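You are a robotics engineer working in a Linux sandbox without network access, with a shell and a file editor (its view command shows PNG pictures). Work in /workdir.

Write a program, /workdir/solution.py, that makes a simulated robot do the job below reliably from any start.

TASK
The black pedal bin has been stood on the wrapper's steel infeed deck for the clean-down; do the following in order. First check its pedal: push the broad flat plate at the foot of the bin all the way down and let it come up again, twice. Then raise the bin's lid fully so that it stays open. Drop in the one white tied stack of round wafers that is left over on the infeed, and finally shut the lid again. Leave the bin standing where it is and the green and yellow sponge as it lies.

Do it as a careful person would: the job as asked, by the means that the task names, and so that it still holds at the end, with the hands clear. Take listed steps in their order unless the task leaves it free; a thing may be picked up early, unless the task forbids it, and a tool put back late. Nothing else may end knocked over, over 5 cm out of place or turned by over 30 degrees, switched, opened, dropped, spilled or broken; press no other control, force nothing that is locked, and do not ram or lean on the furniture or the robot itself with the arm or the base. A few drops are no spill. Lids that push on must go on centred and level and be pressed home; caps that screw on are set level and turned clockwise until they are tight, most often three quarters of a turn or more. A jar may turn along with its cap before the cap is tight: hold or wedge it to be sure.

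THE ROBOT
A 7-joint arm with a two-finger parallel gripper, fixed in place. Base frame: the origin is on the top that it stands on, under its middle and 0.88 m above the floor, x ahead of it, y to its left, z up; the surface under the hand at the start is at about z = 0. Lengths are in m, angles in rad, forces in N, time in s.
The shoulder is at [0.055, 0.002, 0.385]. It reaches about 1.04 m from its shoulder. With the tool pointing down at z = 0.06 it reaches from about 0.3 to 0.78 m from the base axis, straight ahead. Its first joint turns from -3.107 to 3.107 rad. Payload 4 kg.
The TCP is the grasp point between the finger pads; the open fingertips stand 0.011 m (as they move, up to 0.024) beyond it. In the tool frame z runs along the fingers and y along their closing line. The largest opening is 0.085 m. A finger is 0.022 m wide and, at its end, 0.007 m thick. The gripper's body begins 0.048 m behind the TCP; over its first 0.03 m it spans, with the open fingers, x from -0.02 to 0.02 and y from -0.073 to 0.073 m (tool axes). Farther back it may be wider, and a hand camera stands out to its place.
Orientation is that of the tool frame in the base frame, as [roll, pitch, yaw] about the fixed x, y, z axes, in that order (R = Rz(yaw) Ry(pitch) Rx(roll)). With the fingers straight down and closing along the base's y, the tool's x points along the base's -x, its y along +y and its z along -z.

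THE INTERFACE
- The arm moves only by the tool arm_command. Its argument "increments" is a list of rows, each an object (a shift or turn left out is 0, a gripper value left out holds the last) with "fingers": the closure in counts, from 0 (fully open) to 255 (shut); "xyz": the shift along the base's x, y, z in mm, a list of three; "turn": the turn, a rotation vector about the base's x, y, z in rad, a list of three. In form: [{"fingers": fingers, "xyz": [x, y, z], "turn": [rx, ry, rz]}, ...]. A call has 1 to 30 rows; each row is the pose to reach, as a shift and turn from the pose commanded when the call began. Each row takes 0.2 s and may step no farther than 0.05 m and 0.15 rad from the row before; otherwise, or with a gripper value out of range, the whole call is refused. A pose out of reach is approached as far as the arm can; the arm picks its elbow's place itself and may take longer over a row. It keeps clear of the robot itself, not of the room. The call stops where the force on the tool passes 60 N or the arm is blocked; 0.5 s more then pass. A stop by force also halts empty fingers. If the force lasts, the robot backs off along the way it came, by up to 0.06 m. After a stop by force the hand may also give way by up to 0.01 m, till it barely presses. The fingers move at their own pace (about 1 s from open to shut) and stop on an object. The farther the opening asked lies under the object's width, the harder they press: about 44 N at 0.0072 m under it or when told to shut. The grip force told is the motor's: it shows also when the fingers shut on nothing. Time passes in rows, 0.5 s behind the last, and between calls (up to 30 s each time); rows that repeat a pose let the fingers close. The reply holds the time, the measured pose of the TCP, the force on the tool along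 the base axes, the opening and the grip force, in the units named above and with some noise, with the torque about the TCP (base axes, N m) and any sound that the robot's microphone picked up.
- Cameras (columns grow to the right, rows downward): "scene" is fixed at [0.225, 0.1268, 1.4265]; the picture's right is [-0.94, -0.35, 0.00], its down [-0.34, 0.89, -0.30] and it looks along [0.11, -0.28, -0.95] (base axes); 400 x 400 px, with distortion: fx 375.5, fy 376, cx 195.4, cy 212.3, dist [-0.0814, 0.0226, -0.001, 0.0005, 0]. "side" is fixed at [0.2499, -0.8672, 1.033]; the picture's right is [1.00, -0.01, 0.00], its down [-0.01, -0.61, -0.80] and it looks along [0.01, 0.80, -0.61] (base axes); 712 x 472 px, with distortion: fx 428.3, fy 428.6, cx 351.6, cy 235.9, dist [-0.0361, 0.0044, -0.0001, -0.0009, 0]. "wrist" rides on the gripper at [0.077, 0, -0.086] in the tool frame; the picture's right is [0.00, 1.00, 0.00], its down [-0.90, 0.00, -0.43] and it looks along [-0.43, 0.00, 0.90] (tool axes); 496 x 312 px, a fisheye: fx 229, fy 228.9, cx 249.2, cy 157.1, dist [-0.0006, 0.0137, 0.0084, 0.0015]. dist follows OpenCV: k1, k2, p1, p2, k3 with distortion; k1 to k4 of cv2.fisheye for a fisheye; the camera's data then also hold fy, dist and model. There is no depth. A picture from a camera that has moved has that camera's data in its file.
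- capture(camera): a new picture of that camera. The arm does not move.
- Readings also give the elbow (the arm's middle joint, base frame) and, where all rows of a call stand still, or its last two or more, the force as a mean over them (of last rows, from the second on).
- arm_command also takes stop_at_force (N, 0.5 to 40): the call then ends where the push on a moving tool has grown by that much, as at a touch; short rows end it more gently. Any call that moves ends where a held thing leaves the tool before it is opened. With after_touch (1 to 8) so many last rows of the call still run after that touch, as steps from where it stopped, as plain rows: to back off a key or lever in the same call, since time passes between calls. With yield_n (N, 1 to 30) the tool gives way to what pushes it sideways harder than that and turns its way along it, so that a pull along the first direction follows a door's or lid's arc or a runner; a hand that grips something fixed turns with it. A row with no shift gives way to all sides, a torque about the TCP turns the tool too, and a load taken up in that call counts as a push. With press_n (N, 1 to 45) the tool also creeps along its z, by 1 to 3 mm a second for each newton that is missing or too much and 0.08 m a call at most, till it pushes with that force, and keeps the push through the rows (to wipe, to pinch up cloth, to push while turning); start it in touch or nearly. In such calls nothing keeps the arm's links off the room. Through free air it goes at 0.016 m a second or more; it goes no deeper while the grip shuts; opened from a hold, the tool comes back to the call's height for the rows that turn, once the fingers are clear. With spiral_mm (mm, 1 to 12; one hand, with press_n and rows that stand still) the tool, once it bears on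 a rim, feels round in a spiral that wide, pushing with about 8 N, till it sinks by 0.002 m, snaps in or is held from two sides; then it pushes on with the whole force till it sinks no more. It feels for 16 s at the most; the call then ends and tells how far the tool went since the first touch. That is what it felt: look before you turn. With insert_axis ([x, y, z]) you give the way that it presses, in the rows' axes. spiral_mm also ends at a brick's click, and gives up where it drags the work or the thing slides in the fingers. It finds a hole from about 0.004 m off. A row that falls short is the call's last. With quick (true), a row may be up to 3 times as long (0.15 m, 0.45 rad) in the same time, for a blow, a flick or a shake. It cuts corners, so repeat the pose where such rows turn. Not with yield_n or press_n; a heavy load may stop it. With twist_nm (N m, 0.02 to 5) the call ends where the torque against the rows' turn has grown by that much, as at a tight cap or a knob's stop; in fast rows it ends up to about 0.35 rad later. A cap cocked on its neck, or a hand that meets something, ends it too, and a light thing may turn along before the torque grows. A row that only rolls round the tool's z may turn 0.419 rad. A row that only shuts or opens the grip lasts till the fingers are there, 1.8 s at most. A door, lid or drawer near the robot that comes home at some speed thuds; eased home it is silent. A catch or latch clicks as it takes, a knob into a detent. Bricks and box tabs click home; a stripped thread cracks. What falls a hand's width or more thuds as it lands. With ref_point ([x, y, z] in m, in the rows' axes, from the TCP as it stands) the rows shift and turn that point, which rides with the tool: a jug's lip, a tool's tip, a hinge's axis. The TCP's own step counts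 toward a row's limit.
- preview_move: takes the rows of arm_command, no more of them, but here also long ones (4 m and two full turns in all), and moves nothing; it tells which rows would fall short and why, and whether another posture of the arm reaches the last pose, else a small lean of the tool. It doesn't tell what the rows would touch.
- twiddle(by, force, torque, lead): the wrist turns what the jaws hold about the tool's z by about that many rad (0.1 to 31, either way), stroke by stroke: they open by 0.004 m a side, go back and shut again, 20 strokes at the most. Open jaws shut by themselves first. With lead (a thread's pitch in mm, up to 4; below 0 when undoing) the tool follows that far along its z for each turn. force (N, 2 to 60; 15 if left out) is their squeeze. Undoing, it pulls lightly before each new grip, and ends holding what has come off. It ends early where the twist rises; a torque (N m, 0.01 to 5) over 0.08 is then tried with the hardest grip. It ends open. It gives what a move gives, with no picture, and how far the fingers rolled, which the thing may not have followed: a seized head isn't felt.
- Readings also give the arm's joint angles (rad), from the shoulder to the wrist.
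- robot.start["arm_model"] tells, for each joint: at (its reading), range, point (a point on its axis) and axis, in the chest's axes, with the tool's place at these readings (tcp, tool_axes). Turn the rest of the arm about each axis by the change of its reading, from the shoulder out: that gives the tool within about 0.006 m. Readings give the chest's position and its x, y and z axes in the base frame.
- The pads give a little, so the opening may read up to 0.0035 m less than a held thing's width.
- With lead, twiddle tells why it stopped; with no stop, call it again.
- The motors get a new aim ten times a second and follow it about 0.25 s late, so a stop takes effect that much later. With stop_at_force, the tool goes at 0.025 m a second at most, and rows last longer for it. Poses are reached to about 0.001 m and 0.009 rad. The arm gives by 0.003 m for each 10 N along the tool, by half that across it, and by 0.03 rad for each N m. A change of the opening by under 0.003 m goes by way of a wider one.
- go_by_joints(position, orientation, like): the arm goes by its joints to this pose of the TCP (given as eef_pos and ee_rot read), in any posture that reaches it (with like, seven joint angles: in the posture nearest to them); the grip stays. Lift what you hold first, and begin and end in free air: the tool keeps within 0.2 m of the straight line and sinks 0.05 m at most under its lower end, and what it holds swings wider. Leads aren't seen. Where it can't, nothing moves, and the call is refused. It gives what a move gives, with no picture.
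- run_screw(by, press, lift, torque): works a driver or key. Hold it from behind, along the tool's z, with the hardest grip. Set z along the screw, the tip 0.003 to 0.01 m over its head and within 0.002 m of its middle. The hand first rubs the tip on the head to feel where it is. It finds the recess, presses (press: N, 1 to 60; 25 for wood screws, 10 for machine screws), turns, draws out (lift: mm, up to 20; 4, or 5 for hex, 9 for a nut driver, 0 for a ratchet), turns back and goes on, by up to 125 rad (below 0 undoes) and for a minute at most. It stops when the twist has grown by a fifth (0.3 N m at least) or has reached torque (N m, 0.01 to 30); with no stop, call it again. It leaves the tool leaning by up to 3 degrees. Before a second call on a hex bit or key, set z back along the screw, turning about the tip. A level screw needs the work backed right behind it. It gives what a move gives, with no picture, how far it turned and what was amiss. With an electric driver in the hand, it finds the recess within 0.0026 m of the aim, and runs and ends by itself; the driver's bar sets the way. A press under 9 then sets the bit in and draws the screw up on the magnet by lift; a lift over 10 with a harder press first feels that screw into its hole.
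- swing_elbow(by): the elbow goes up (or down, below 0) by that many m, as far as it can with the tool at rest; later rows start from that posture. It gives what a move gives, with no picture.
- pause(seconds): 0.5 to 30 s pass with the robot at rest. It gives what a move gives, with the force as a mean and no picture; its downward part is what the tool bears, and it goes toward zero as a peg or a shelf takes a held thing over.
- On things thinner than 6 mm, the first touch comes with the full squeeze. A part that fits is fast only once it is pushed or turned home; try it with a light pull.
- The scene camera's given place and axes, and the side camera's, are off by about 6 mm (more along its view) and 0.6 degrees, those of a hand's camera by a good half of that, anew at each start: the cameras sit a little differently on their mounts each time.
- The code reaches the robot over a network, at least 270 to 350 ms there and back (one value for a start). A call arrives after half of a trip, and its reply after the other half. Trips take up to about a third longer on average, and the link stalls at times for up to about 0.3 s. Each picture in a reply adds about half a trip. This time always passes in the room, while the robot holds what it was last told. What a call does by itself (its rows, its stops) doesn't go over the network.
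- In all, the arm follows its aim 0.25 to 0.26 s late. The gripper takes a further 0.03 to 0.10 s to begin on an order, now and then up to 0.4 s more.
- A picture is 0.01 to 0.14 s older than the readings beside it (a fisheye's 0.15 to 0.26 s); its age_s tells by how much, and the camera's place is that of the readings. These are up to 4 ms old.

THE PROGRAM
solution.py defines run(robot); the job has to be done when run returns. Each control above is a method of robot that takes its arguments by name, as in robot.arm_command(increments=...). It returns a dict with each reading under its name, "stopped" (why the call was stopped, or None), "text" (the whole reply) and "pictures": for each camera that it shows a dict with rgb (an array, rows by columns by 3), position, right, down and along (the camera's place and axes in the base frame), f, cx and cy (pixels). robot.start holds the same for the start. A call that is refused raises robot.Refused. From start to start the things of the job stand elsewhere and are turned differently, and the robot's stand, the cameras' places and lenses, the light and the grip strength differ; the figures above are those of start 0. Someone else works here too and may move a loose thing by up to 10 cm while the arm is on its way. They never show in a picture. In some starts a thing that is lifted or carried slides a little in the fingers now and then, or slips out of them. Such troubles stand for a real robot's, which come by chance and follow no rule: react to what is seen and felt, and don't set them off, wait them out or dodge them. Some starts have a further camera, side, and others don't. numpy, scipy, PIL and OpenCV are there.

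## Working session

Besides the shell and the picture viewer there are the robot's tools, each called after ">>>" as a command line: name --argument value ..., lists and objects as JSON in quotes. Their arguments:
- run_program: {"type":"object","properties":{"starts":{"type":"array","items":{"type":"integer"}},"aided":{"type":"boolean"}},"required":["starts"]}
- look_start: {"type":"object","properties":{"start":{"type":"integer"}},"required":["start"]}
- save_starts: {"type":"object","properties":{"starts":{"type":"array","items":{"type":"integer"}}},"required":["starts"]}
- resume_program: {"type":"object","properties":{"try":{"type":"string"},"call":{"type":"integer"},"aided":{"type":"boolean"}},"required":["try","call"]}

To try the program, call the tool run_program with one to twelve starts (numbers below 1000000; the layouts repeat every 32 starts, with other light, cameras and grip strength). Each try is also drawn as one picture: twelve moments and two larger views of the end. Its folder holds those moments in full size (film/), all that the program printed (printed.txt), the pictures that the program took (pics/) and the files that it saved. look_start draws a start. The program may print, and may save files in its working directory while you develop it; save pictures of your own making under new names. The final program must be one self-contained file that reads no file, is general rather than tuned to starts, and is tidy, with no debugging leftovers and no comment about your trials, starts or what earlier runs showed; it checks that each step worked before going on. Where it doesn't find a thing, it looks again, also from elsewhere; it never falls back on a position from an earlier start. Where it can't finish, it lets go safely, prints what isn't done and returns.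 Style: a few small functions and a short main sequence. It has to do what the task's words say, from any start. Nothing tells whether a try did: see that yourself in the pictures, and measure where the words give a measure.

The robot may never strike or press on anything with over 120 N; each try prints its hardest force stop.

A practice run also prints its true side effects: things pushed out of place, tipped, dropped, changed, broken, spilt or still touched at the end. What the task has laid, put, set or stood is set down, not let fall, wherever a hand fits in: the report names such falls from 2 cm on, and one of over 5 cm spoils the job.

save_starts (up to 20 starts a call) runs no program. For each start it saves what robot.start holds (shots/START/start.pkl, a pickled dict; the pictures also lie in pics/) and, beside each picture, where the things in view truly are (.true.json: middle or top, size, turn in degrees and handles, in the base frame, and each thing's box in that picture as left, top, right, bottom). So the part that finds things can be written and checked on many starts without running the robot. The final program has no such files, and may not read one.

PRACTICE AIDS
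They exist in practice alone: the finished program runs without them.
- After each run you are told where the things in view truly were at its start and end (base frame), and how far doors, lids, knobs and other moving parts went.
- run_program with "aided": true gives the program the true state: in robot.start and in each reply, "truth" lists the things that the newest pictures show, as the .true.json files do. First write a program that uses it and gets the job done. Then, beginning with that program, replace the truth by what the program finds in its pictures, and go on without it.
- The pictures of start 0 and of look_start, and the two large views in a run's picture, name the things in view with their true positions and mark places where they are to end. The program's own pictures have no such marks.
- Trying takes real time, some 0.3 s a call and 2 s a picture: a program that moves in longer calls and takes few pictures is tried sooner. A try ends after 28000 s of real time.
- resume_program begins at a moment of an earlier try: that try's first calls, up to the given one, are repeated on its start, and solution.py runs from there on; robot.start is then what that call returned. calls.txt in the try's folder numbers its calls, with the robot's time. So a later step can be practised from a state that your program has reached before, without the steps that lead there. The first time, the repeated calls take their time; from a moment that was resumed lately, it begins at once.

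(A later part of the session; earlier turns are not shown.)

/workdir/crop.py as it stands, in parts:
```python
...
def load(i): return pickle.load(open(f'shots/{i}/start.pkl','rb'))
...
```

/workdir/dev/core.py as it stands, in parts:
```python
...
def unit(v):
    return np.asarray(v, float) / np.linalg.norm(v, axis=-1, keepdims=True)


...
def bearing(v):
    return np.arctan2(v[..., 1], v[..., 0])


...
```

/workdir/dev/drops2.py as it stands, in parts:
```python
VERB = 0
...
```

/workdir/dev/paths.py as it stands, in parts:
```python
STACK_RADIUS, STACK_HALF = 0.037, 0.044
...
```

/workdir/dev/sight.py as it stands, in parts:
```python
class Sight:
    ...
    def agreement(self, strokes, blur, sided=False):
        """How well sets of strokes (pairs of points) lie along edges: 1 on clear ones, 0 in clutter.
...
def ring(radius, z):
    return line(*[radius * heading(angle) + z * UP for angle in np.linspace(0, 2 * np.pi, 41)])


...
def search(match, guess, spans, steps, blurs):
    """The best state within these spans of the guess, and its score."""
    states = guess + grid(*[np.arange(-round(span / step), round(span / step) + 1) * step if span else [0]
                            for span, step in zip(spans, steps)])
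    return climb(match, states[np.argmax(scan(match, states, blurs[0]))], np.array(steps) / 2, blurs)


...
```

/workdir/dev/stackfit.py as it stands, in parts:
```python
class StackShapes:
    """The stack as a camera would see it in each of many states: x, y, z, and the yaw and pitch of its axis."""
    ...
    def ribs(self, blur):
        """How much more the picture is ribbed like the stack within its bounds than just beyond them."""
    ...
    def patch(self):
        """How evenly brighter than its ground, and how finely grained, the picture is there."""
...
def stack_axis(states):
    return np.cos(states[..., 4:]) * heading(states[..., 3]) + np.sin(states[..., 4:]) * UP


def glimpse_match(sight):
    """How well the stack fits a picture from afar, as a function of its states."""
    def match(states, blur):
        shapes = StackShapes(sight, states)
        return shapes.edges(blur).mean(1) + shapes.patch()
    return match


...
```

```bash
cd /workdir && cat dev/stackfit.py
```

```text
class StackShapes:
    """The stack as a camera would see it in each of many states: x, y, z, and the yaw and pitch of its axis."""

    def __init__(self, sight, states):
        self.sight, self.centre, self.axis = sight, states[:, None, :3], stack_axis(states)[:, None]
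        eye = sight.position - self.centre
        self.beyond = (eye * self.axis).sum(2)
        near = eye - self.beyond[..., None] * self.axis
        self.near, self.grazing = unit(near), np.arccos((STACK_RADIUS / np.linalg.norm(near, axis=2)).clip(max=1))

    def surface(self, along, around, width=1.0):
        return self.centre + STACK_HALF * along[..., None] * self.axis + STACK_RADIUS * (
            np.cos(around)[..., None] * self.near + (width * np.sin(around))[..., None] * np.cross(self.axis, self.near))

    def outline(self):
        share, parts = np.arange(6) / 6, []
        for end in (1, -1):
            arc = 2 * self.grazing - 2 * np.pi * (end * self.beyond > STACK_HALF)
            parts += [self.surface(end + 0 * share, end * (share * arc - self.grazing)),
                      self.surface(end * (1 - 2 * share), end * self.grazing)]
        return np.concatenate(parts, 1)

    def edges(self, blur):
        """How clearly each of its four sides is outlined; below 0 where the ground is the brighter."""
        outline = self.outline()
        sides = np.stack([outline, np.roll(outline, -1, 1)], 2).reshape(-1, 6, 2, 3)
        return self.sight.agreement(sides, blur, sided=True).reshape(-1, 4)

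    def ribs(self, blur):
        """How much more the picture is ribbed like the stack within its bounds than just beyond them."""
        along, across = grid(*2 * [np.linspace(-1, 1, 5)]).T
        rim = np.maximum(np.abs(along), np.abs(across)) == 1
        scores = []
        for stretch, width, which in ((0.88, 1.0, slice(None)), (1.2, 1.4, rim)):
            ends = [self.surface(stretch * along[which], across[which] + turn, width) for turn in (-0.03, 0.03)]
            scores.append(self.sight.agreement(np.stack(ends, 2), blur) / blur)
        return scores[0] - scores[1]

    def patch(self):
        """How evenly brighter than its ground, and how finely grained, the picture is there."""
        middle = self.sight.project(self.centre)
        spokes = self.sight.project(self.outline()) - middle
        inside, outside = (sample(self.sight.light, middle + share * spokes, cv2.BORDER_REPLICATE) for share in (0.6, 1.35))
        contrast = np.tanh((np.minimum(inside, np.median(inside, 1, keepdims=True)) - outside) / 0.2)
        grain = np.median(sample(self.sight.grain, middle + 0.6 * spokes), 1)
        return np.sort(contrast)[:, :12].mean(1) - 2 * inside.std(1) + grain


def stack_axis(states):
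    return np.cos(states[..., 4:]) * heading(states[..., 3]) + np.sin(states[..., 4:]) * UP


def glimpse_match(sight):
    """How well the stack fits a picture from afar, as a function of its states."""
    def match(states, blur):
        shapes = StackShapes(sight, states)
        return shapes.edges(blur).mean(1) + shapes.patch()
    return match


def lying_match(sight):
    """The same for a close picture, which shows the ribs. Lying flat on the deck counts as likelier."""
    def match(states, blur):
        shapes = StackShapes(sight, states)
        edges = shapes.edges(blur)
        odd = np.minimum(15 * np.abs(states[:, 2] - STACK_RADIUS) + 0.6 * np.abs(states[:, 4]), 0.18)
        return np.maximum(edges, -0.7 * edges).mean(1) + 1.2 * shapes.ribs(blur) + 0.3 * shapes.patch() - odd
    return match


def standing_match(sight):
    """The same for the disc of a stack on its end, which is gripped like a lying one whose top is as high."""
    disc = ring(STACK_RADIUS, STACK_RADIUS)[:, ::-1]
    return lambda states, blur: 1.35 * sight.agreement(disc + states[:, None, None, :3], blur, sided=True)


def fit_lying(sight, place):
    """The best state and score of a stack near this place, be it flat on the deck or caught on the guide rails."""
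    match = lying_match(sight)
    fits = [search(match, np.r_[place[:2], z, 0, pitch], (0.15, 0.15, 0, 1.4, 0), (0.009, 0.009, 0.016, 0.35, 0.4 * (z > 0.04)),
                   (3.5, 2.5, 2, 1.5, 1.5)) for z, pitch in ((STACK_RADIUS, 0), (0.075, 0), (0.065, 0.7), (0.065, -0.7))]
    print([(f[0].round(3), round(f[1],2)) for f in fits]) if VERB else 0
    return max(fits, key=lambda fit: fit[1])


def see_stack(sight, place, known=None):
    """The stack's centre and axis, if a close picture shows it near this place. In doubt it is as it was known."""
    state, score = fit_lying(sight, place)
    for match in (lying_match, standing_match) if known else ():
        same, same_score = climb(match(sight), np.r_[known[0], bearing(known[1]), np.arcsin(known[1][2])],
                                 (0.002, 0.002, 0, 0.03, 0), (2, 1.5))
        if same_score > max(score - 0.3, 0.5):
            return same[:3], stack_axis(same)
    if score < 1.0 or StackShapes(sight, state[None]).patch()[0] < 0.45:
        state, score = search(standing_match(sight), np.r_[place[:2], 2 * STACK_HALF - STACK_RADIUS, bearing(place), 0],
                              (0.15, 0.15, 0, 0, 0), (0.006, 0.006, 0, 0, 0), (3, 2, 1.5, 1.5))
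    if score < 1.0:
        return None
    axis = stack_axis(state)
    return state[:3], -axis if known and axis @ known[1] < 0 else axis


def spot_stack(sights, bin_):
    """The likeliest places for the stack on the deck round the bin."""
    steps = np.arange(-0.8, 0.8, 0.014)
    states = grid(bin_.centre[0] + steps, bin_.centre[1] + steps, [STACK_RADIUS], np.radians([0, 45, 90, 135]), [0])
    maps = [scan(glimpse_match(sight), states, 2.5).reshape(len(steps), -1, 4).max(2) for sight in sights]
    scores = sum((cv2.dilate(scores, np.ones((3, 3))) - 0.9).clip(0) for scores in maps).ravel()
    places = states[::4, :3]
    within = (np.abs(bin_.off_axis(places) - 0.48) < 0.32) & (np.abs(np.linalg.norm(places, axis=1) - 0.63) < 0.42)
    return peaks(scores[within], places[within], 0.14, 3)


def stack_guesses(arm, bin_, last_place):
    """Places to look at: where the stack was last, then what wide looks to each side of the bin suggest."""
    yield from spot_stack(arm.first_sights.values(), bin_) if last_place is None else [last_place]
    for side in (0.75, -0.75):
        way, sights = turned(UP, side) @ unit(bin_.centre), []
        with suppress(Unreachable):
            sights.append(arm.view(bin_, 0.65 * way, [reach * way + 0.62 * UP for reach in (0.5, 0.4)]))
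        yield from spot_stack(sights + arm.overviews(), bin_)


def find_stack(arm, bin_, last_place):
    for guess in stack_guesses(arm, bin_, last_place):
        place = np.r_[guess[:2], STACK_RADIUS]
        with suppress(Unreachable):
            positions = [place - back * unit(place * [1, 1, 0]) + height * UP for height in (0.3, 0.45) for back in (0.03, 0.1, 0.17)]
            stack = see_stack(arm.view(bin_, place, positions), place)
            if stack:
                return stack
    raise Failed("the stack was not found")


def stack_in_bin(arm, bin_, let_go_at):
    """Looks down into the bin, from two places if need be. A fainter sign will do if it was let go in the mouth."""
    floor = bin_.at(0, 0, 0.025 + STACK_RADIUS)
    signs = [(glimpse_match, 1.0 if bin_.off_axis(let_go_at) < 0.05 else 1.4), (standing_match, 0.85)]
    for places in ([(0.03, 0, 0.56), (0.06, 0, 0.52)], [(0.05, 0.05, 0.5), (0.05, -0.05, 0.5)]):
        with suppress(Unreachable):
            sight = arm.view(bin_, floor, [bin_.at(*place) for place in places])
            if any(search(match(sight), np.r_[floor, 0, 0], (0.07, 0.07, 0, 1.4, 0), (0.008, 0.008, 0, 0.35, 0), (2, 1.5))[1] > least
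                   for match, least in signs):
                return True
    return False
```

```bash
cd /workdir && cat dev/steps.py
```

```text
def press_pedal(arm, path):
    """Pushes the pedal down till it goes no farther and eases it up again; tells whether it went all the way."""
    _, over, (bottom, rot) = path
    arm.follow([over], stop_at_force=10)
    arm.follow([(bottom - 0.025 * UP, rot)], step=0.003, stop_at_force=20)
    pressed = abs(arm.pose[0][2] - bottom[2]) < 0.007
    arm.follow([over], step=0.0006)
    return pressed


def check_pedal(arm, bin_):
    presses = 0
    styles = np.radians(list(itertools.product([22, 30, 38], [-40, -25, -12, 0, 12, 25, 40])))
    for _ in range(3):
        paths = [pedal_path(bin_, *style) for style in styles]
        index, posture = arm.choose(paths, bin_, np.abs(styles) @ [0.3, 0.4])
        arm.grip(0)
        arm.travel(posture, bin_)
        while presses < 2 and press_pedal(arm, paths[index]):
            presses += 1
        arm.follow(paths[index][:1])
        arm.grip(WIDE)
        bin_ = look_at_bin(arm, bin_)
        if presses == 2:
            return bin_
    raise Failed("the pedal did not go all the way down")


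def swing_lid(arm, bin_, goal):
    """Takes the lid by its tab to this angle, creeping over the last bit; gives the bin as it should then stand."""
    fork, posture = plan_fork(arm, bin_, goal)
    arm.grip(fork.gap)
    arm.travel(posture, bin_)
    way_in, onward = fork.way_in(bin_, bin_.lid), np.sign(goal - bin_.lid) * np.radians(1)
    shares = (1 - np.cos(np.linspace(0, np.pi, 29))) / 2
    swing = [fork.pose(bin_, bin_.lid + share * (goal - 2 * onward - bin_.lid)) for share in shares]
    if arm.follow(way_in[:1]) and arm.follow(way_in[1:], step=0.01, stop_at_force=5) and arm.follow(swing):
        for _ in range(2):
            arm.follow([fork.pose(bin_, goal + 1.3 * onward)], step=0.0006, stop_at_force=3)
        arm.follow(fork.way_in(bin_, goal)[::-1], step=0.01)
        bin_ = bin_.with_lid(goal)
    else:
        arm.back_out(way_in + swing, step=0.01)
    arm.grip(WIDE)
    return bin_


def set_lid(arm, bin_, goal):
    for swings in itertools.count():
        if abs(bin_.lid - goal) < np.radians(2.5):
            return bin_.with_lid(goal)
        if swings == 3:
            raise Failed(f"the lid stands at {np.degrees(bin_.lid):.0f} degrees")
        bin_ = look_at_bin(arm, swing_lid(arm, bin_, goal))


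def roll_clear(arm, stack):
    """With a finger standing on a rail beside the stack, rolls the stack away from it between the open fingers."""
    arm.call("arm_command", increments=4 * [{}], press_n=5)
    (p, rot), lever = arm.pose, np.cross(arm.state["ft_force"], arm.state["torque"])
    away = -np.sign(lever @ rot[:, 1]) * unit(rot[:, 1] * [1, 1, 0])
    astride = np.r_[stack[0][:2], p[2] + 0.005]
    arm.follow([(p + 0.005 * UP, rot)])
    arm.follow([(astride, rot), (astride + 0.033 * away, rot)], step=0.003, stop_at_force=8)


def reach_stack(arm, bin_, stack):
    """Brings the open hand before the stack; gives the stack as it lies then, the hold on it and the way to the bin."""
    for _ in range(3):
        hold, posture = plan_grasp(arm, bin_, stack)
        arm.travel(posture, bin_)
        way = plan_carry(arm, bin_, grasp_path(stack, *hold)[-1])
        planned, stack = stack, see_stack(arm.look(), stack[0], stack) or find_stack(arm, bin_, stack[0])
        before = grasp_path(stack, *hold)[0]
        if np.linalg.norm(before[0] - arm.pose[0]) < 0.015 and stack[1] @ planned[1] > 0.97:
            return stack, hold, way
    raise Failed("the stack does not stay where it was seen")


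def pick_stack(arm, stack, hold):
    """Takes hold of the stack and lifts it; tells whether it is held."""
    before, around, lifted = grasp_path(stack, *hold)
    if arm.follow([before]) and arm.follow([around], step=0.01, stop_at_force=6):
        if abs(arm.grip(0) - 2 * STACK_RADIUS) < 0.005:
            return arm.follow([lifted], step=0.012)
        arm.grip(WIDE)
    elif arm.pose[0][2] < around[0][2] + 0.042:
        roll_clear(arm, stack)
    arm.follow([(arm.pose[0] + before[0] - around[0], around[1])], step=0.015)
    return False


def carry_stack(arm, way, pick):
    """Lets the stack go in the bin's mouth, or sets it down again where it was picked if the way is blocked."""
    if arm.follow(way, step=0.02):
        arm.grip(WIDE)
        arm.follow(way[-3:-2])
    elif abs(arm.grip(0) - 2 * STACK_RADIUS) < 0.005:
        arm.back_out(way, step=0.02)
        arm.follow([pick[1]], step=0.005, stop_at_force=4)
        arm.grip(WIDE)
        arm.follow([pick[0]])


def bin_stack(arm, bin_):
    place = None
    for _ in range(6):
        stack, hold, way = reach_stack(arm, bin_, find_stack(arm, bin_, place))
        if pick_stack(arm, stack, hold):
            carry_stack(arm, way, grasp_path(stack, *hold))
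        arm.grip(WIDE)
        place = arm.pose[0]
        bin_ = set_lid(arm, look_at_bin(arm, bin_), LID_OPEN)
        if bin_.off_axis(place) < 0.25 and stack_in_bin(arm, bin_, place):
            return bin_
    raise Failed("the stack could not be brought into the bin")


def run(robot):
    arm = Arm(robot)
    steps = [("check the pedal twice", check_pedal),
             ("raise the lid", lambda arm, bin_: set_lid(arm, bin_, LID_OPEN)),
             ("drop in the stack", bin_stack),
             ("shut the lid", lambda arm, bin_: set_lid(arm, bin_, 0.0))]
    try:
        bin_ = find_bin(arm)
        while steps:
            bin_ = steps[0][1](arm, bin_)
            steps.pop(0)
    except (Failed, robot.Refused) as trouble:
        arm.grip(WIDE)
        print(f"Not done: {', '.join(name for name, _ in steps)} ({trouble})")
```

```bash
cd /workdir && cat lib.py data.py t24.py t26.py dev/dbg.py dev/drops.py dev/drops2.py rv.py m.sh; ls runs
```

```text
from data import *
import sys
np.set_printoptions(suppress=True,linewidth=200,precision=3)
for f in 'core sight paths binfit stackfit steps'.split(): exec(open(f'dev/{f}.py').read())
OFF=pickle.load(open('off.pkl','rb')); CAM=np.array([[0,1,0],[-0.903,0,-0.430],[-0.430,0,0.903]])
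def sight(r,n):
    if r['cam']!='wrist': return Sight(r['pic'])
    if 'mount' in r: return Sight(r['pic'],r['pose'][0]+r['pose'][1]@r['mount'])
    c=r['pic']; return Sight(c,c['position']+CAM@OFF[int(n.split('start')[1])]@np.array([c['right'],c['down'],c['along']]))
wrap=lambda a,p=2*np.pi:(a+p/2)%p-p/2
import pickle,glob,json,numpy as np
def runs(pat='0'):
    for f in sorted(glob.glob(f'runs/{pat}*/rec.pkl')): yield f.split('/')[1],pickle.load(open(f,'rb'))
def tbin(T):
    u=np.array(T['pedal']['centre'])-T['pedal']['pivot']
    return np.array([*T['pedal bin']['centre'][:2],np.arctan2(u[1],u[0]),np.radians(T['pedal bin lid']['now'])])
def tstack(T):
    s=T['long tied wafer stack']; return np.array([*s['centre'],np.radians(s['yaw'])])
def start(i):
    s=pickle.load(open(f'shots/{i}/start.pkl','rb')); th={}
    for f in glob.glob(f'shots/{i}/pics/*.true.json'):
        for t in json.load(open(f))['things']: th[t['name']]=t
    b=th['pedal bin']; return s,np.array([*b['centre'][:2],np.radians(b['yaw']-90),0]),tstack(th)
def montage(ims,cols,sc=1,gamma=0.6):
    import cv2
    o=[]
    for im,name in ims:
        im=(255*(im[...,::-1]/255.)**gamma).astype(np.uint8); im=cv2.resize(im,None,fx=sc,fy=sc,interpolation=cv2.INTER_CUBIC if sc>1 else cv2.INTER_AREA)
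        cv2.putText(im,name,(5,15),0,0.5,(0,255,255),1); o.append(im)
    h=max(a.shape[0] for a in o); w=max(a.shape[1] for a in o)
    out=np.zeros((h*((len(o)+cols-1)//cols),w*cols,3),np.uint8)
    for j,a in enumerate(o): out[j//cols*h:j//cols*h+a.shape[0],j%cols*w:j%cols*w+a.shape[1]]=a
    cv2.imwrite('pics/c.png',out)
from lib import *
import glob
bad=0;N=0
for f in sorted(glob.glob('runs/01*/rec.pkl')):
    n=f.split('/')[1]
    for i,r in enumerate(pickle.load(open(f,'rb'))):
        if r['cam']!='wrist' or 'pose' not in r: continue
        st=r['truth'].get('long tied wafer stack'); 
        if not st: continue
        s=sight(r,n); d=s.axes[2]
        if 'in_bin' in r['tag']:
            floor=np.r_[r['truth']['pedal bin']['centre'][:2],0.062]
            print(n,i,'inbin',[round(search(m(s), np.r_[floor, 0], (0.07, 0.07, 0, 1.4), (0.008, 0.008, 0, 0.35), (2, 1.5))[1],2) for m in (glimpse_match,standing_match)]) if '012' in n else 0
            continue
        if d[2]>-0.5 or s.position[2]>0.5: continue
        place=s.position-d*s.position[2]/d[2]; c=np.array(st['centre']); near=np.abs(place-c)[:2].max()<0.14 and c[2]>0
        stand=abs(c[2]-0.044)<0.002
        known=(np.r_[c[:2],0.051],unit(c*[1,1,0])) if stand and i==10 else None
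        g=see_stack(s,place,known); N+=1
        e=None if g is None else (1000*(g[0]-c)).round(1)
        if stand or (g is None)==near or (g and np.abs(e).max()>4): print(n,i,'stand' if stand else '',near,e)
print(N)
from lib import *
import time,lib
lib.VERB=1
for n,ii in (('019_start64',(5,6,8)),('019_start67',(8,13)),('019_start72',(5,6)),('011_start39',(4,5))):
    R=pickle.load(open(f'runs/{n}/rec.pkl','rb'))
    for i in ii:
        r=R[i]; st=r['truth']['long tied wafer stack']; t=time.time()
        print(n,i,st['centre'],np.radians(st['yaw']).round(2))
        g=see_stack(sight(r,n),np.array(st['centre'])+[0.013,-0.021,0])
        print('   err',g and (1000*(g[0]-st['centre'])).round(1),round(time.time()-t,1))


import copy, pickle
TRUTH = {}; REC=[]; TAG=['']; LOG=[]; ERR=[]
def log(*a): LOG.append(' '.join(map(str,a)))
def _note(rep):
    for t in rep.get('truth') or []: TRUTH[t['name']] = t
def true_bin():
    u = np.array(TRUTH['pedal']['centre']) - TRUTH['pedal']['pivot']
    return Bin(*TRUTH['pedal bin']['centre'][:2], np.arctan2(u[1], u[0]), np.radians(TRUTH['pedal bin lid']['now']))
def true_stack():
    st=TRUTH['long tied wafer stack']; return np.array(st['centre']),heading(np.radians(st['yaw']))
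_call = Arm.call
def call(self, control, **a):
    try: s = _call(self, control, **a)
    except self.robot.Refused as e: log('REFUSED',control,e); raise
    r = self.state
    log(control[:6], 't', r['t'], 'p', r['eef_pos'], 'F', r['ft_force'], r.get('torque') if 'press_n' in a else '', 'gap', r['finger_gap'], r['grasp_force'], 'q', np.round(r['joint angles'], 2).tolist(), (s or '')[:45], r.get('heard') or '', r.get('fell short') or '')
    return s
def pic(self, camera):
    rep = self.robot.capture(camera=camera); _note(rep)
    log('  pic', len(REC), camera, {n[-5:]: (t.get('now') if 'now' in t else t['centre']) for n, t in TRUTH.items() if 'lid' in n or 'stack' in n})
    REC.append(dict(tag=TAG[0],cam=camera,pic=rep['pictures'][camera],truth=copy.deepcopy(TRUTH),gap=self.state['finger_gap'],pose=self.pose,mount=self.mount))
    return rep['pictures'][camera]
Arm.call, Arm.picture = call, pic
def _show(name,r):
    if isinstance(r,Bin):
        out=[r.centre[:2].round(4),np.degrees([r.yaw,r.lid]).round(1)]
        if name=='see_bin' and 'pedal' in TRUTH:
            t=true_bin(); e=np.r_[1000*(r.centre-t.centre)@t.axes[:,:2],np.degrees([(r.yaw-t.yaw+np.pi)%(2*np.pi)-np.pi,r.lid-t.lid])].round(1); out+=['err',e]; ERR.append(('b',np.abs(e)))
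        return out
    if name=='see_stack' and r:
        out=[r[0].round(4),r[1].round(2)]
        if 'long tied wafer stack' in TRUTH:
            c,a=true_stack(); e=np.r_[1000*(r[0]-c)@np.c_[a,np.cross(UP,a),UP],np.degrees(np.arccos(min(1,abs(a@r[1]))))].round(1); out+=['err',e]; ERR.append(('s',np.abs(e)))
        return out
    if name=='plan_fork': return np.degrees(r[0].slants),np.degrees(r[0].leans)
    if name=='plan_grasp': return np.degrees(r[0]).round()
    if name in('search','climb'): return r[0].round(3),round(r[1],2)
    return r if r is None or isinstance(r,(bool,np.bool_)) else ''
def _wrap(name):
    f=globals()[name]
    def g(*a,**k):
        if name not in('search','climb'): TAG[0]=name; log('==',name)
        try: r=f(*a,**k)
        except Failed as e: log('FAILED',name,e); raise
        if name!='search': log('=>',name,_show(name,r))
        return r
    globals()[name]=g
for _n in 'find_bin find_front look_at_bin see_bin find_stack see_stack stack_in_bin press_pedal swing_lid plan_fork plan_grasp roll_clear pick_stack plan_carry carry_stack climb'.split(): _wrap(_n)
_run=run
def run(robot):
    _note(robot.start)
    try: _run(robot)
    finally:
        pickle.dump(REC,open('rec.pkl','wb')); open('log.txt','w').write('\n'.join(LOG))
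        n=lambda s:sum(l=='== '+s for l in LOG)
        print('picks',n('pick_stack'),'rolls',n('roll_clear'),'swings',n('swing_lid'),'presses',n('press_pedal'),'see_bin',n('see_bin'),'see_stack',n('see_stack'),'lost',sum('held thing left' in l for l in LOG),'thuds',sum('thud' in l for l in LOG),'refused',sum('REFUSED' in l for l in LOG),
              *[np.max([e for k,e in ERR if k==w],0) for w in 'bs' if any(k==w for k,e in ERR)])


def _drops(robot):
    arm = Arm(robot)
    rng = np.random.default_rng(int(robot.start['pictures']['scene']['rgb'].sum()))
    bin_ = find_bin(arm); globals()['plan_carry'] = lambda *a: None
    place = None; tries = 0
    for _ in range(9):
        stack, hold, way = reach_stack(arm, bin_, find_stack(arm, bin_, place)); tries += 1
        if pick_stack(arm, stack, hold):
            print(' picked after', tries, np.degrees(hold[:2]).round()); tries = 0
            rail = TRUTH['sliding guide rail']; across = -unit(rail['axis']); along = np.cross(UP, across); lane = np.array(rail['centre'])*[1,1,0] + 0.073*across
            for k in range(50):
                d = rng.uniform(-0.13, 0.14); goal = lane + along*((stack[0]-lane)@along + rng.uniform(-0.12,0.12)) + d*across + 0.14*UP
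                rot = turned(UP, rng.uniform(-0.7,0.7)) @ arm.pose[1]
                if bin_.off_axis(goal) < 0.3 or np.linalg.norm(goal) > 0.85: continue
                with suppress(Unreachable):
                    arm.choose([between(arm.pose,(goal,rot),5)], bin_, 0, LOAD, arm.joints); break
            arm.follow([(goal, rot)], step=0.02); arm.grip(WIDE); arm.picture('wrist'); st = TRUTH['long tied wafer stack']
            print('drop', len(REC), round(d,3), '-> across', round((st['centre']-lane)@across,3), 'z', st['centre'][2], 'yaw', round((st['yaw']-np.degrees(bearing(along))+90)%180-90), 'foot/top', st['foot_top_z'], end='')
        arm.grip(WIDE); place = arm.pose[0]
        if tries > 3: print(' stuck'); return
def _run(robot):
    try: _drops(robot)
    except Failed as e: print(' FAILED', e)


VERB = 0
def _drops(robot):
    arm = Arm(robot)
    rng = np.random.default_rng(int(robot.start['pictures']['scene']['rgb'].sum()))
    arm.picture('scene'); bin_ = true_bin(); place = None; tries = 0
    for _ in range(9):
        if place is not None and not tries:
            place = np.r_[place[:2], STACK_RADIUS]; TAG[0] = 'A'
            first = arm.view(bin_, place, [place - back * unit(place * [1, 1, 0]) + height * UP for height in (0.3, 0.45) for back in (0.03, 0.1, 0.17)]); TAG[0] = 'B'
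            arm.view(bin_, place, [first.position + 0.12 * heading(bearing(place) + a) for a in (np.pi, 2, -2)])
        arm.picture('scene'); REC.pop(); st = TRUTH['long tied wafer stack']; stack = true_stack()
        if stack[0][2] < 0: return
        if st['foot_top_z'][1]-st['foot_top_z'][0] > 0.115: stack = (stack[0]+0.014*UP, stack[1])
        hold, posture = plan_grasp(arm, bin_, stack); arm.travel(posture, bin_); TAG[0] = 'C'; arm.look(); tries += 1
        if np.linalg.norm(true_stack()[0]-st['centre']) > 0.01: continue
        if pick_stack(arm, stack, hold):
            print(' picked after', tries, np.degrees(hold[:2]).round(), arm.state['finger_gap']); tries = 0
            rail = TRUTH['sliding guide rail']; across = -unit(rail['axis']); along = np.cross(UP, across); lane = np.array(rail['centre'])*[1,1,0] + 0.073*across
            for k in range(50):
                d = rng.uniform(-0.11, 0.11); goal = lane + along*((stack[0]-lane)@along + rng.uniform(-0.12,0.12)) + d*across + 0.14*UP
                rot = turned(UP, rng.uniform(-0.8,0.8)) @ arm.pose[1]
                if bin_.off_axis(goal) < 0.3 or np.linalg.norm(goal) > 0.85: continue
                with suppress(Unreachable):
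                    arm.choose([between(arm.pose,(goal,rot),5)], bin_, 0, LOAD, arm.joints); break
            arm.follow([(goal, rot)], step=0.02); arm.grip(WIDE); arm.picture('scene'); REC.pop(); st = TRUTH['long tied wafer stack']
            print('drop', len(REC), 'across', round((st['centre']-lane)@across,3), 'z', st['centre'][2], 'yaw', round((st['yaw']-np.degrees(bearing(along))+90)%180-90), end='')
        arm.grip(WIDE); place = arm.pose[0]
        if tries > 2: print(' stuck'); return
def _run(robot):
    try: _drops(robot)
    except Failed as e: print(' FAILED', e)
import sys,pickle,cv2,numpy as np
# rv.py run scale cols idx...   (or list)
R=pickle.load(open(f'runs/{sys.argv[1]}/rec.pkl','rb'))
if len(sys.argv)==2: print([(i,r['tag'],r['cam']) for i,r in enumerate(R)]); sys.exit()
sc=float(sys.argv[2]); cols=int(sys.argv[3]); ims=[]
for i in map(int,sys.argv[4:]):
    im=R[i]['pic']['rgb'][...,::-1]; im=(255*(im/255.)**0.7).astype(np.uint8)
    im=cv2.resize(im,None,fx=sc,fy=sc,interpolation=cv2.INTER_CUBIC if sc>1 else cv2.INTER_AREA)
    cv2.putText(im,f"{i} {R[i]['tag']}",(5,15),0,0.5,(0,255,255),1); ims.append(im)
h=max(a.shape[0] for a in ims); w=max(a.shape[1] for a in ims)
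out=np.zeros((h*((len(ims)+cols-1)//cols),w*cols,3),np.uint8)
for j,a in enumerate(ims): out[j//cols*h:j//cols*h+a.shape[0],j%cols*w:j%cols*w+a.shape[1]]=a
cv2.imwrite('pics/c.png',out)
export OMP_NUM_THREADS=1 OPENBLAS_NUM_THREADS=1; (python mock.py 0 2 $1 > /tmp/a.txt & python mock.py 1 2 $1 > /tmp/b.txt; wait); cat /tmp/a.txt /tmp/b.txt | sort -n
003_start4
004_start4
005_start13
006_start13
007_start0
007_start18
007_start3
008_start0
008_start1
008_start10
008_start11
008_start12
008_start14
008_start2
008_start5
008_start6
008_start7
008_start8
008_start9
009_start10
009_start14
009_start15
009_start16
009_start17
009_start19
009_start20
009_start21
009_start22
009_start23
009_start24
009_start5
010_start21
010_start22
010_start25
010_start26
010_start27
010_start28
010_start29
010_start30
010_start31
011_start32
011_start33
011_start34
011_start35
011_start39
011_start54
011_start57
011_start58
012_start65
012_start66
012_start67
012_start69
013_start69
014_start64
014_start65
014_start67
014_start71
015_start64
015_start65
015_start67
015_start71
018_start64
018_start65
018_start67
018_start71
018_start72
018_start73
019_start64
019_start67
019_start72
020_start104
020_start96
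020_start98
020_start99
```

```bash
cd /workdir && cp dev/stackfit.py /tmp/stackfit_old.py && python - <<'E'
s=open('dev/stackfit.py').read()
a=s.index('def glimpse_match'); b=s.index('def spot_stack')
new='''def glimpse_match(sight):
    """How well the stack fits a picture from afar, as a function of its states."""
    def match(states, blur):
        shapes = StackShapes(sight, states)
        return shapes.edges(blur).mean(1) + shapes.patch()
    return match


def lying_match(*sights):
    """The same for close pictures, which show the ribs. Lying flat on the deck counts as likelier."""
    def match(states, blur):
        scores = []
        for sight in sights:
            shapes = StackShapes(sight, states)
            edges = shapes.edges(blur)
            scores.append(np.maximum(edges, -0.7 * edges).mean(1) + 1.2 * shapes.ribs(blur) + 0.3 * shapes.patch())
        odd = np.minimum(15 * np.abs(states[:, 2] - STACK_RADIUS) + 0.6 * np.abs(states[:, 4]), 0.18)
        return np.mean(scores, 0) - odd
    return match


def standing_match(*sights):
    """The same for the disc of a stack on its end, which is gripped like a lying one whose top is as high."""
    disc = ring(STACK_RADIUS, STACK_RADIUS)[:, ::-1]
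    return lambda states, blur: 1.35 * np.mean(
        [sight.agreement(disc + states[:, None, None, :3], blur, sided=True) for sight in sights], 0)


def fit_lying(sights, place, z, pitch):
    return search(lying_match(*sights), np.r_[place[:2], z, 0, pitch], (0.15, 0.15, 0, 1.4, 0),
                  (0.009, 0.009, 0.016, 0.35, 0.4 * (z > 0.04)), (3.5, 2.5, 2, 1.5, 1.5))


def see_stack(sights, place):
    """The stack's centre and axis, if two close pictures show it near this place: on the deck, on the rails or on end."""
    rests = (STACK_RADIUS, 0), (0.078, 0), (0.06, 0.6), (0.06, -0.6)
    fits = [fit_lying(sights, place, z, pitch) for z, pitch in rests]
    print([(f[0].round(3), round(f[1],2)) for f in fits]) if VERB else 0
    state, score = max(fits, key=lambda fit: fit[1])
    if VERB: print('   patch', StackShapes(sights[0], state[None]).patch()[0])
    if VERB or score < 1.0 or StackShapes(sights[0], state[None]).patch()[0] < 0.45:
        state, score = search(standing_match(*sights), np.r_[place[:2], 2 * STACK_HALF - STACK_RADIUS, bearing(place), 0],
                              (0.15, 0.15, 0, 0, 0), (0.006, 0.006, 0, 0, 0), (3, 2, 1.5, 1.5))
        if VERB: print('   standing', state, score)
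    return (state[:3], stack_axis(state)) if score > 1.0 else None


'''
open('dev/stackfit.py','w').write(s[:a]+new+s[b:])
E
cat > t27.py <<'E'
from lib import *
import time,lib
lib.VERB=1
for n,ii in (('020_start98',(3,4)),('020_start99',(2,3)),('020_start99',(5,6)),('020_start104',(2,3)),('020_start104',(5,6)),('019_start64',(5,6)),('019_start72',(5,6)),('011_start39',(4,5))):
    R=pickle.load(open(f'runs/{n}/rec.pkl','rb'))
    st=R[ii[0]]['truth']['long tied wafer stack']; t=time.time()
    print(n,ii,[R[i]['tag'] for i in ii],st['centre'],np.radians(st['yaw']).round(2),st['foot_top_z'],R[ii[1]]['truth']['long tied wafer stack']['centre'])
    g=see_stack([sight(R[i],n) for i in ii],np.array(st['centre'])+[0.013,-0.021,0])
    print('   ',round(time.time()-t,1))
E
python t27.py; python rv.py 020_start96; python rv.py 020_start98;  python rv.py 019_start67
```

```text
020_start98 (3, 4) ['A', 'B'] [0.623, -0.3, 0.037] 0.0 [-0.016, 0.089] [0.623, -0.3, 0.037]
[(array([ 0.621, -0.301,  0.037, -0.027,  0.   ]), np.float64(1.36)), (array([ 0.617, -0.299,  0.054, -0.134, -0.478]), np.float64(0.92)), (array([ 0.622, -0.301,  0.037, -0.027, -0.003]), np.float64(1.34)), (array([ 0.635, -0.3  ,  0.053, -0.318, -0.902]), np.float64(0.99))]
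   patch 1.2965707
   standing [ 0.614 -0.29   0.051 -0.467  0.   ] 0.390072740494364
    9.1
020_start99 (2, 3) ['A', 'B'] [0.719, 0.255, 0.083] 1.59 [0.044, 0.121] [0.719, 0.255, 0.083]
[(array([0.738, 0.272, 0.037, 1.484, 0.   ]), np.float64(0.65)), (array([ 0.723,  0.257,  0.079,  1.356, -0.202]), np.float64(0.83)), (array([ 0.72 ,  0.255,  0.081, -1.547, -0.032]), np.float64(0.85)), (array([ 0.73 ,  0.28 ,  0.072,  0.525, -0.719]), np.float64(0.97))]
   patch 0.9863286
   standing [0.729 0.246 0.051 0.309 0.   ] 0.3867205653017316
    9.8
020_start99 (5, 6) ['A', 'B'] [0.667, 0.31, 0.044] 1.83 [0.0, 0.088] [0.667, 0.31, 0.044]
[(array([0.682, 0.321, 0.037, 0.935, 0.   ]), np.float64(0.51)), (array([0.598, 0.367, 0.065, 0.785, 0.203]), np.float64(0.05)), (array([0.666, 0.309, 0.048, 1.206, 1.565]), np.float64(1.17)), (array([ 0.677,  0.313,  0.05 ,  0.377, -1.25 ]), np.float64(1.06))]
   patch 0.24765545
   standing [0.666 0.309 0.051 0.402 0.   ] 1.172481401023564
    8.5
020_start104 (2, 3) ['A', 'B'] [0.552, 0.415, 0.083] -0.23 [0.037, 0.129] [0.552, 0.415, 0.083]
[(array([ 0.572,  0.424,  0.037, -0.218,  0.   ]), np.float64(0.85)), (array([ 0.553,  0.414,  0.085, -0.227,  0.031]), np.float64(1.22)), (array([ 0.553,  0.414,  0.085, -0.227,  0.026]), np.float64(1.23)), (array([ 0.553,  0.414,  0.085, -0.227,  0.032]), np.float64(1.23))]
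   patch 1.0739357
   standing [0.538 0.416 0.051 0.609 0.   ] 0.44297622555632943
    8.8
020_start104 (5, 6) ['A', 'B'] [0.62, 0.351, 0.044] 0.58 [0.0, 0.088] [0.62, 0.351, 0.044]
[(array([0.63 , 0.344, 0.037, 0.323, 0.   ]), np.float64(0.66)), (array([ 0.623,  0.351,  0.073,  0.172, -0.855]), np.float64(0.96)), (array([ 0.619,  0.351,  0.047, -0.057,  1.565]), np.float64(1.17)), (array([ 0.627,  0.349,  0.066, -0.021, -0.902]), np.float64(0.97))]
   patch 0.28218043
   standing [0.62  0.351 0.051 0.481 0.   ] 1.174450950374179
    8.5
019_start64 (5, 6) ['find_stack', 'plan_grasp'] [0.536, 0.147, 0.082] 0.09 [0.045, 0.119] [0.536, 0.147, 0.082]
[(array([0.532, 0.146, 0.037, 0.175, 0.   ]), np.float64(0.93)), (array([0.537, 0.148, 0.084, 0.084, 0.012]), np.float64(1.45)), (array([ 0.537,  0.148,  0.083,  0.084, -0.021]), np.float64(1.45)), (array([ 0.537,  0.148,  0.083,  0.084, -0.015]), np.float64(1.46))]
   patch 1.6441667
   standing [0.523 0.145 0.051 0.226 0.   ] 0.3320499171158362
    9.1
019_start72 (5, 6) ['find_stack', 'plan_grasp'] [0.542, 0.343, 0.078] -0.94 [0.025, 0.13] [0.542, 0.343, 0.078]
[(array([ 0.539,  0.347,  0.037, -0.832,  0.   ]), np.float64(0.72)), (array([ 0.543,  0.342,  0.077, -0.943,  0.094]), np.float64(1.0)), (array([ 0.543,  0.342,  0.077, -0.943,  0.106]), np.float64(0.99)), (array([ 0.543,  0.342,  0.077, -0.943,  0.11 ]), np.float64(0.99))]
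   patch 1.4022366
   standing [0.465 0.274 0.051 0.526 0.   ] 0.2777780092816183
    9.5
011_start39 (4, 5) ['find_stack', 'plan_carry'] [0.381, 0.584, 0.037] -2.11 [0.0, 0.074] [0.381, 0.584, 0.037]
[(array([0.382, 0.585, 0.037, 1.05 , 0.   ]), np.float64(1.54)), (array([0.383, 0.587, 0.039, 1.05 , 0.085]), np.float64(1.35)), (array([ 0.382,  0.586,  0.037,  1.05 , -0.021]), np.float64(1.55)), (array([ 0.382,  0.586,  0.037,  1.05 , -0.028]), np.float64(1.55))]
   patch 1.7287928
   standing [0.538 0.414 0.051 0.96  0.   ] 0.3964397983778224
    8.9
[(0, '', 'scene'), (1, 'C', 'wrist')]
[(0, '', 'scene'), (1, 'C', 'wrist'), (2, 'C', 'wrist'), (3, 'A', 'wrist'), (4, 'B', 'wrist'), (5, 'C', 'wrist'), (6, 'C', 'wrist'), (7, 'C', 'wrist')]
[(0, 'find_bin', 'wrist'), (1, 'find_front', 'wrist'), (2, 'find_stack', 'wrist'), (3, 'plan_grasp', 'wrist'), (4, 'pick_stack', 'wrist'), (5, 'find_stack', 'wrist'), (6, 'plan_grasp', 'wrist'), (7, 'pick_stack', 'wrist'), (8, 'find_stack', 'wrist'), (9, 'see_stack', 'wrist'), (10, 'see_stack', 'scene'), (11, 'see_stack', 'side'), (12, 'see_stack', 'wrist'), (13, 'see_stack', 'wrist'), (14, 'see_stack', 'wrist'), (15, 'see_stack', 'wrist'), (16, 'see_stack', 'scene'), (17, 'see_stack', 'side'), (18, 'see_stack', 'wrist'), (19, 'see_stack', 'wrist'), (20, 'see_stack', 'wrist')]
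```

```bash
cd /workdir && python rv.py 020_start99 1.5 2 2 3 4 5
```

```text
(no output)
```

View /workdir/pics/c.png

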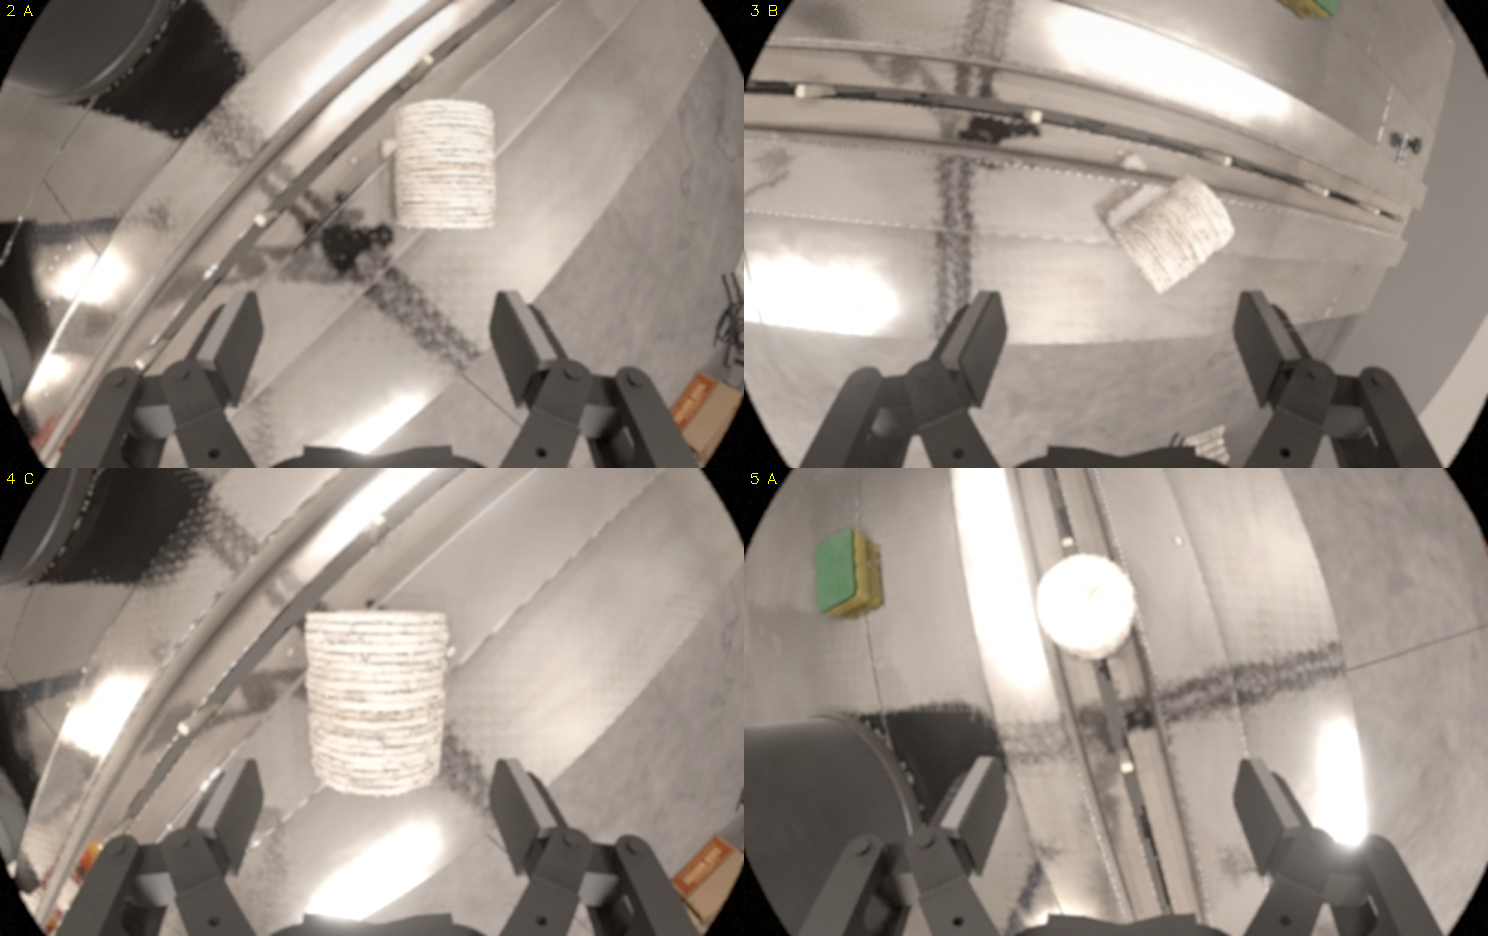

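```bash
cd /workdir && python - <<'E'
s=open('dev/stackfit.py').read()
s=s.replace('''        self.near, self.grazing = unit(near), np.arccos((STACK_RADIUS / np.linalg.norm(near, axis=2)).clip(max=1))
''','''        self.near, self.grazing = unit(near), np.arccos((STACK_RADIUS / np.linalg.norm(near, axis=2)).clip(max=1))
        self.broadside = 1 - (unit(eye) * self.axis).sum(2)[:, 0] ** 4
''')
s=s.replace("return scores[0] - scores[1]","return self.broadside * (scores[0] - scores[1])")
s=s.replace("0.6 * np.abs(states[:, 4]), 0.18)","0.6 * np.abs(states[:, 4]), 0.08)")
open('dev/stackfit.py','w').write(s)
E
sed -i 's/round(f\[1\],2))/round(float(f[1]),2))/' dev/stackfit.py; python t27.py
```

```text
020_start98 (3, 4) ['A', 'B'] [0.623, -0.3, 0.037] 0.0 [-0.016, 0.089] [0.623, -0.3, 0.037]
[(array([ 0.621, -0.301,  0.037, -0.027,  0.   ]), 1.36), (array([ 0.618, -0.299,  0.052, -0.134, -0.448]), 0.94), (array([ 0.622, -0.301,  0.037, -0.027, -0.003]), 1.34), (array([ 0.626, -0.301,  0.058, -0.35 , -1.   ]), 0.98)]
   patch 1.2965707
   standing [ 0.614 -0.29   0.051 -0.467  0.   ] 0.390072740494364
    7.4
020_start99 (2, 3) ['A', 'B'] [0.719, 0.255, 0.083] 1.59 [0.044, 0.121] [0.719, 0.255, 0.083]
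[(array([0.745, 0.27 , 0.054, 1.533, 0.   ]), 0.85), (array([ 0.723,  0.257,  0.079,  1.356, -0.202]), 0.92), (array([0.72 , 0.255, 0.081, 1.602, 0.027]), 0.96), (array([ 0.72 ,  0.256,  0.082, -1.538, -0.012]), 0.95)]
   patch 1.1157979
   standing [0.729 0.246 0.051 0.309 0.   ] 0.3867205653017316
    7.2
020_start99 (5, 6) ['A', 'B'] [0.667, 0.31, 0.044] 1.83 [0.0, 0.088] [0.667, 0.31, 0.044]
[(array([0.686, 0.329, 0.015, 0.725, 0.   ]), 0.54), (array([0.598, 0.367, 0.065, 0.785, 0.203]), 0.15), (array([0.667, 0.31 , 0.048, 1.335, 1.565]), 0.96), (array([ 0.675,  0.313,  0.052,  0.377, -1.25 ]), 0.86)]
   patch 0.24124843
   standing [0.666 0.309 0.051 0.402 0.   ] 1.172481401023564
    7.4
020_start104 (2, 3) ['A', 'B'] [0.552, 0.415, 0.083] -0.23 [0.037, 0.129] [0.552, 0.415, 0.083]
[(array([ 0.566,  0.419,  0.06 , -0.268,  0.   ]), 0.99), (array([ 0.553,  0.414,  0.085, -0.227,  0.031]), 1.32), (array([ 0.553,  0.414,  0.085, -0.227,  0.026]), 1.33), (array([ 0.553,  0.414,  0.085, -0.227,  0.032]), 1.33)]
   patch 1.0739357
   standing [0.538 0.416 0.051 0.609 0.   ] 0.44297622555632943
    7.7
020_start104 (5, 6) ['A', 'B'] [0.62, 0.351, 0.044] 0.58 [0.0, 0.088] [0.62, 0.351, 0.044]
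[(array([0.63 , 0.347, 0.037, 0.459, 0.   ]), 0.65), (array([ 0.623,  0.351,  0.074, -0.035, -0.934]), 0.76), (array([ 0.633,  0.35 ,  0.026, -0.012,  0.291]), 0.67), (array([ 0.634,  0.349,  0.058, -0.107, -0.951]), 0.78)]
   patch 0.33588684
   standing [0.62  0.351 0.051 0.481 0.   ] 1.174450950374179
    7.6
019_start64 (5, 6) ['find_stack', 'plan_grasp'] [0.536, 0.147, 0.082] 0.09 [0.045, 0.119] [0.536, 0.147, 0.082]
[(array([0.535, 0.148, 0.076, 0.085, 0.   ]), 1.1), (array([ 0.537,  0.148,  0.083,  0.084, -0.018]), 1.53), (array([ 0.537,  0.148,  0.083,  0.084, -0.021]), 1.53), (array([ 0.537,  0.148,  0.083,  0.084, -0.015]), 1.54)]
   patch 1.6441667
   standing [0.523 0.145 0.051 0.226 0.   ] 0.3320499171158362
    8.1
019_start72 (5, 6) ['find_stack', 'plan_grasp'] [0.542, 0.343, 0.078] -0.94 [0.025, 0.13] [0.542, 0.343, 0.078]
[(array([ 0.539,  0.347,  0.037, -0.832,  0.   ]), 0.72), (array([ 0.543,  0.342,  0.077, -0.943,  0.094]), 1.07), (array([ 0.543,  0.342,  0.077, -0.943,  0.106]), 1.06), (array([ 0.543,  0.342,  0.077, -0.943,  0.11 ]), 1.06)]
   patch 1.4022366
   standing [0.465 0.274 0.051 0.526 0.   ] 0.2777780092816183
    8.0
011_start39 (4, 5) ['find_stack', 'plan_carry'] [0.381, 0.584, 0.037] -2.11 [0.0, 0.074] [0.381, 0.584, 0.037]
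[(array([0.382, 0.585, 0.037, 1.05 , 0.   ]), 1.53), (array([ 0.382,  0.585,  0.039,  1.05 , -0.001]), 1.51), (array([ 0.382,  0.586,  0.037,  1.05 , -0.021]), 1.54), (array([ 0.382,  0.586,  0.037,  1.05 , -0.028]), 1.54)]
   patch 1.7287928
   standing [0.538 0.414 0.051 0.96  0.   ] 0.3964397983778224
    8.6
```

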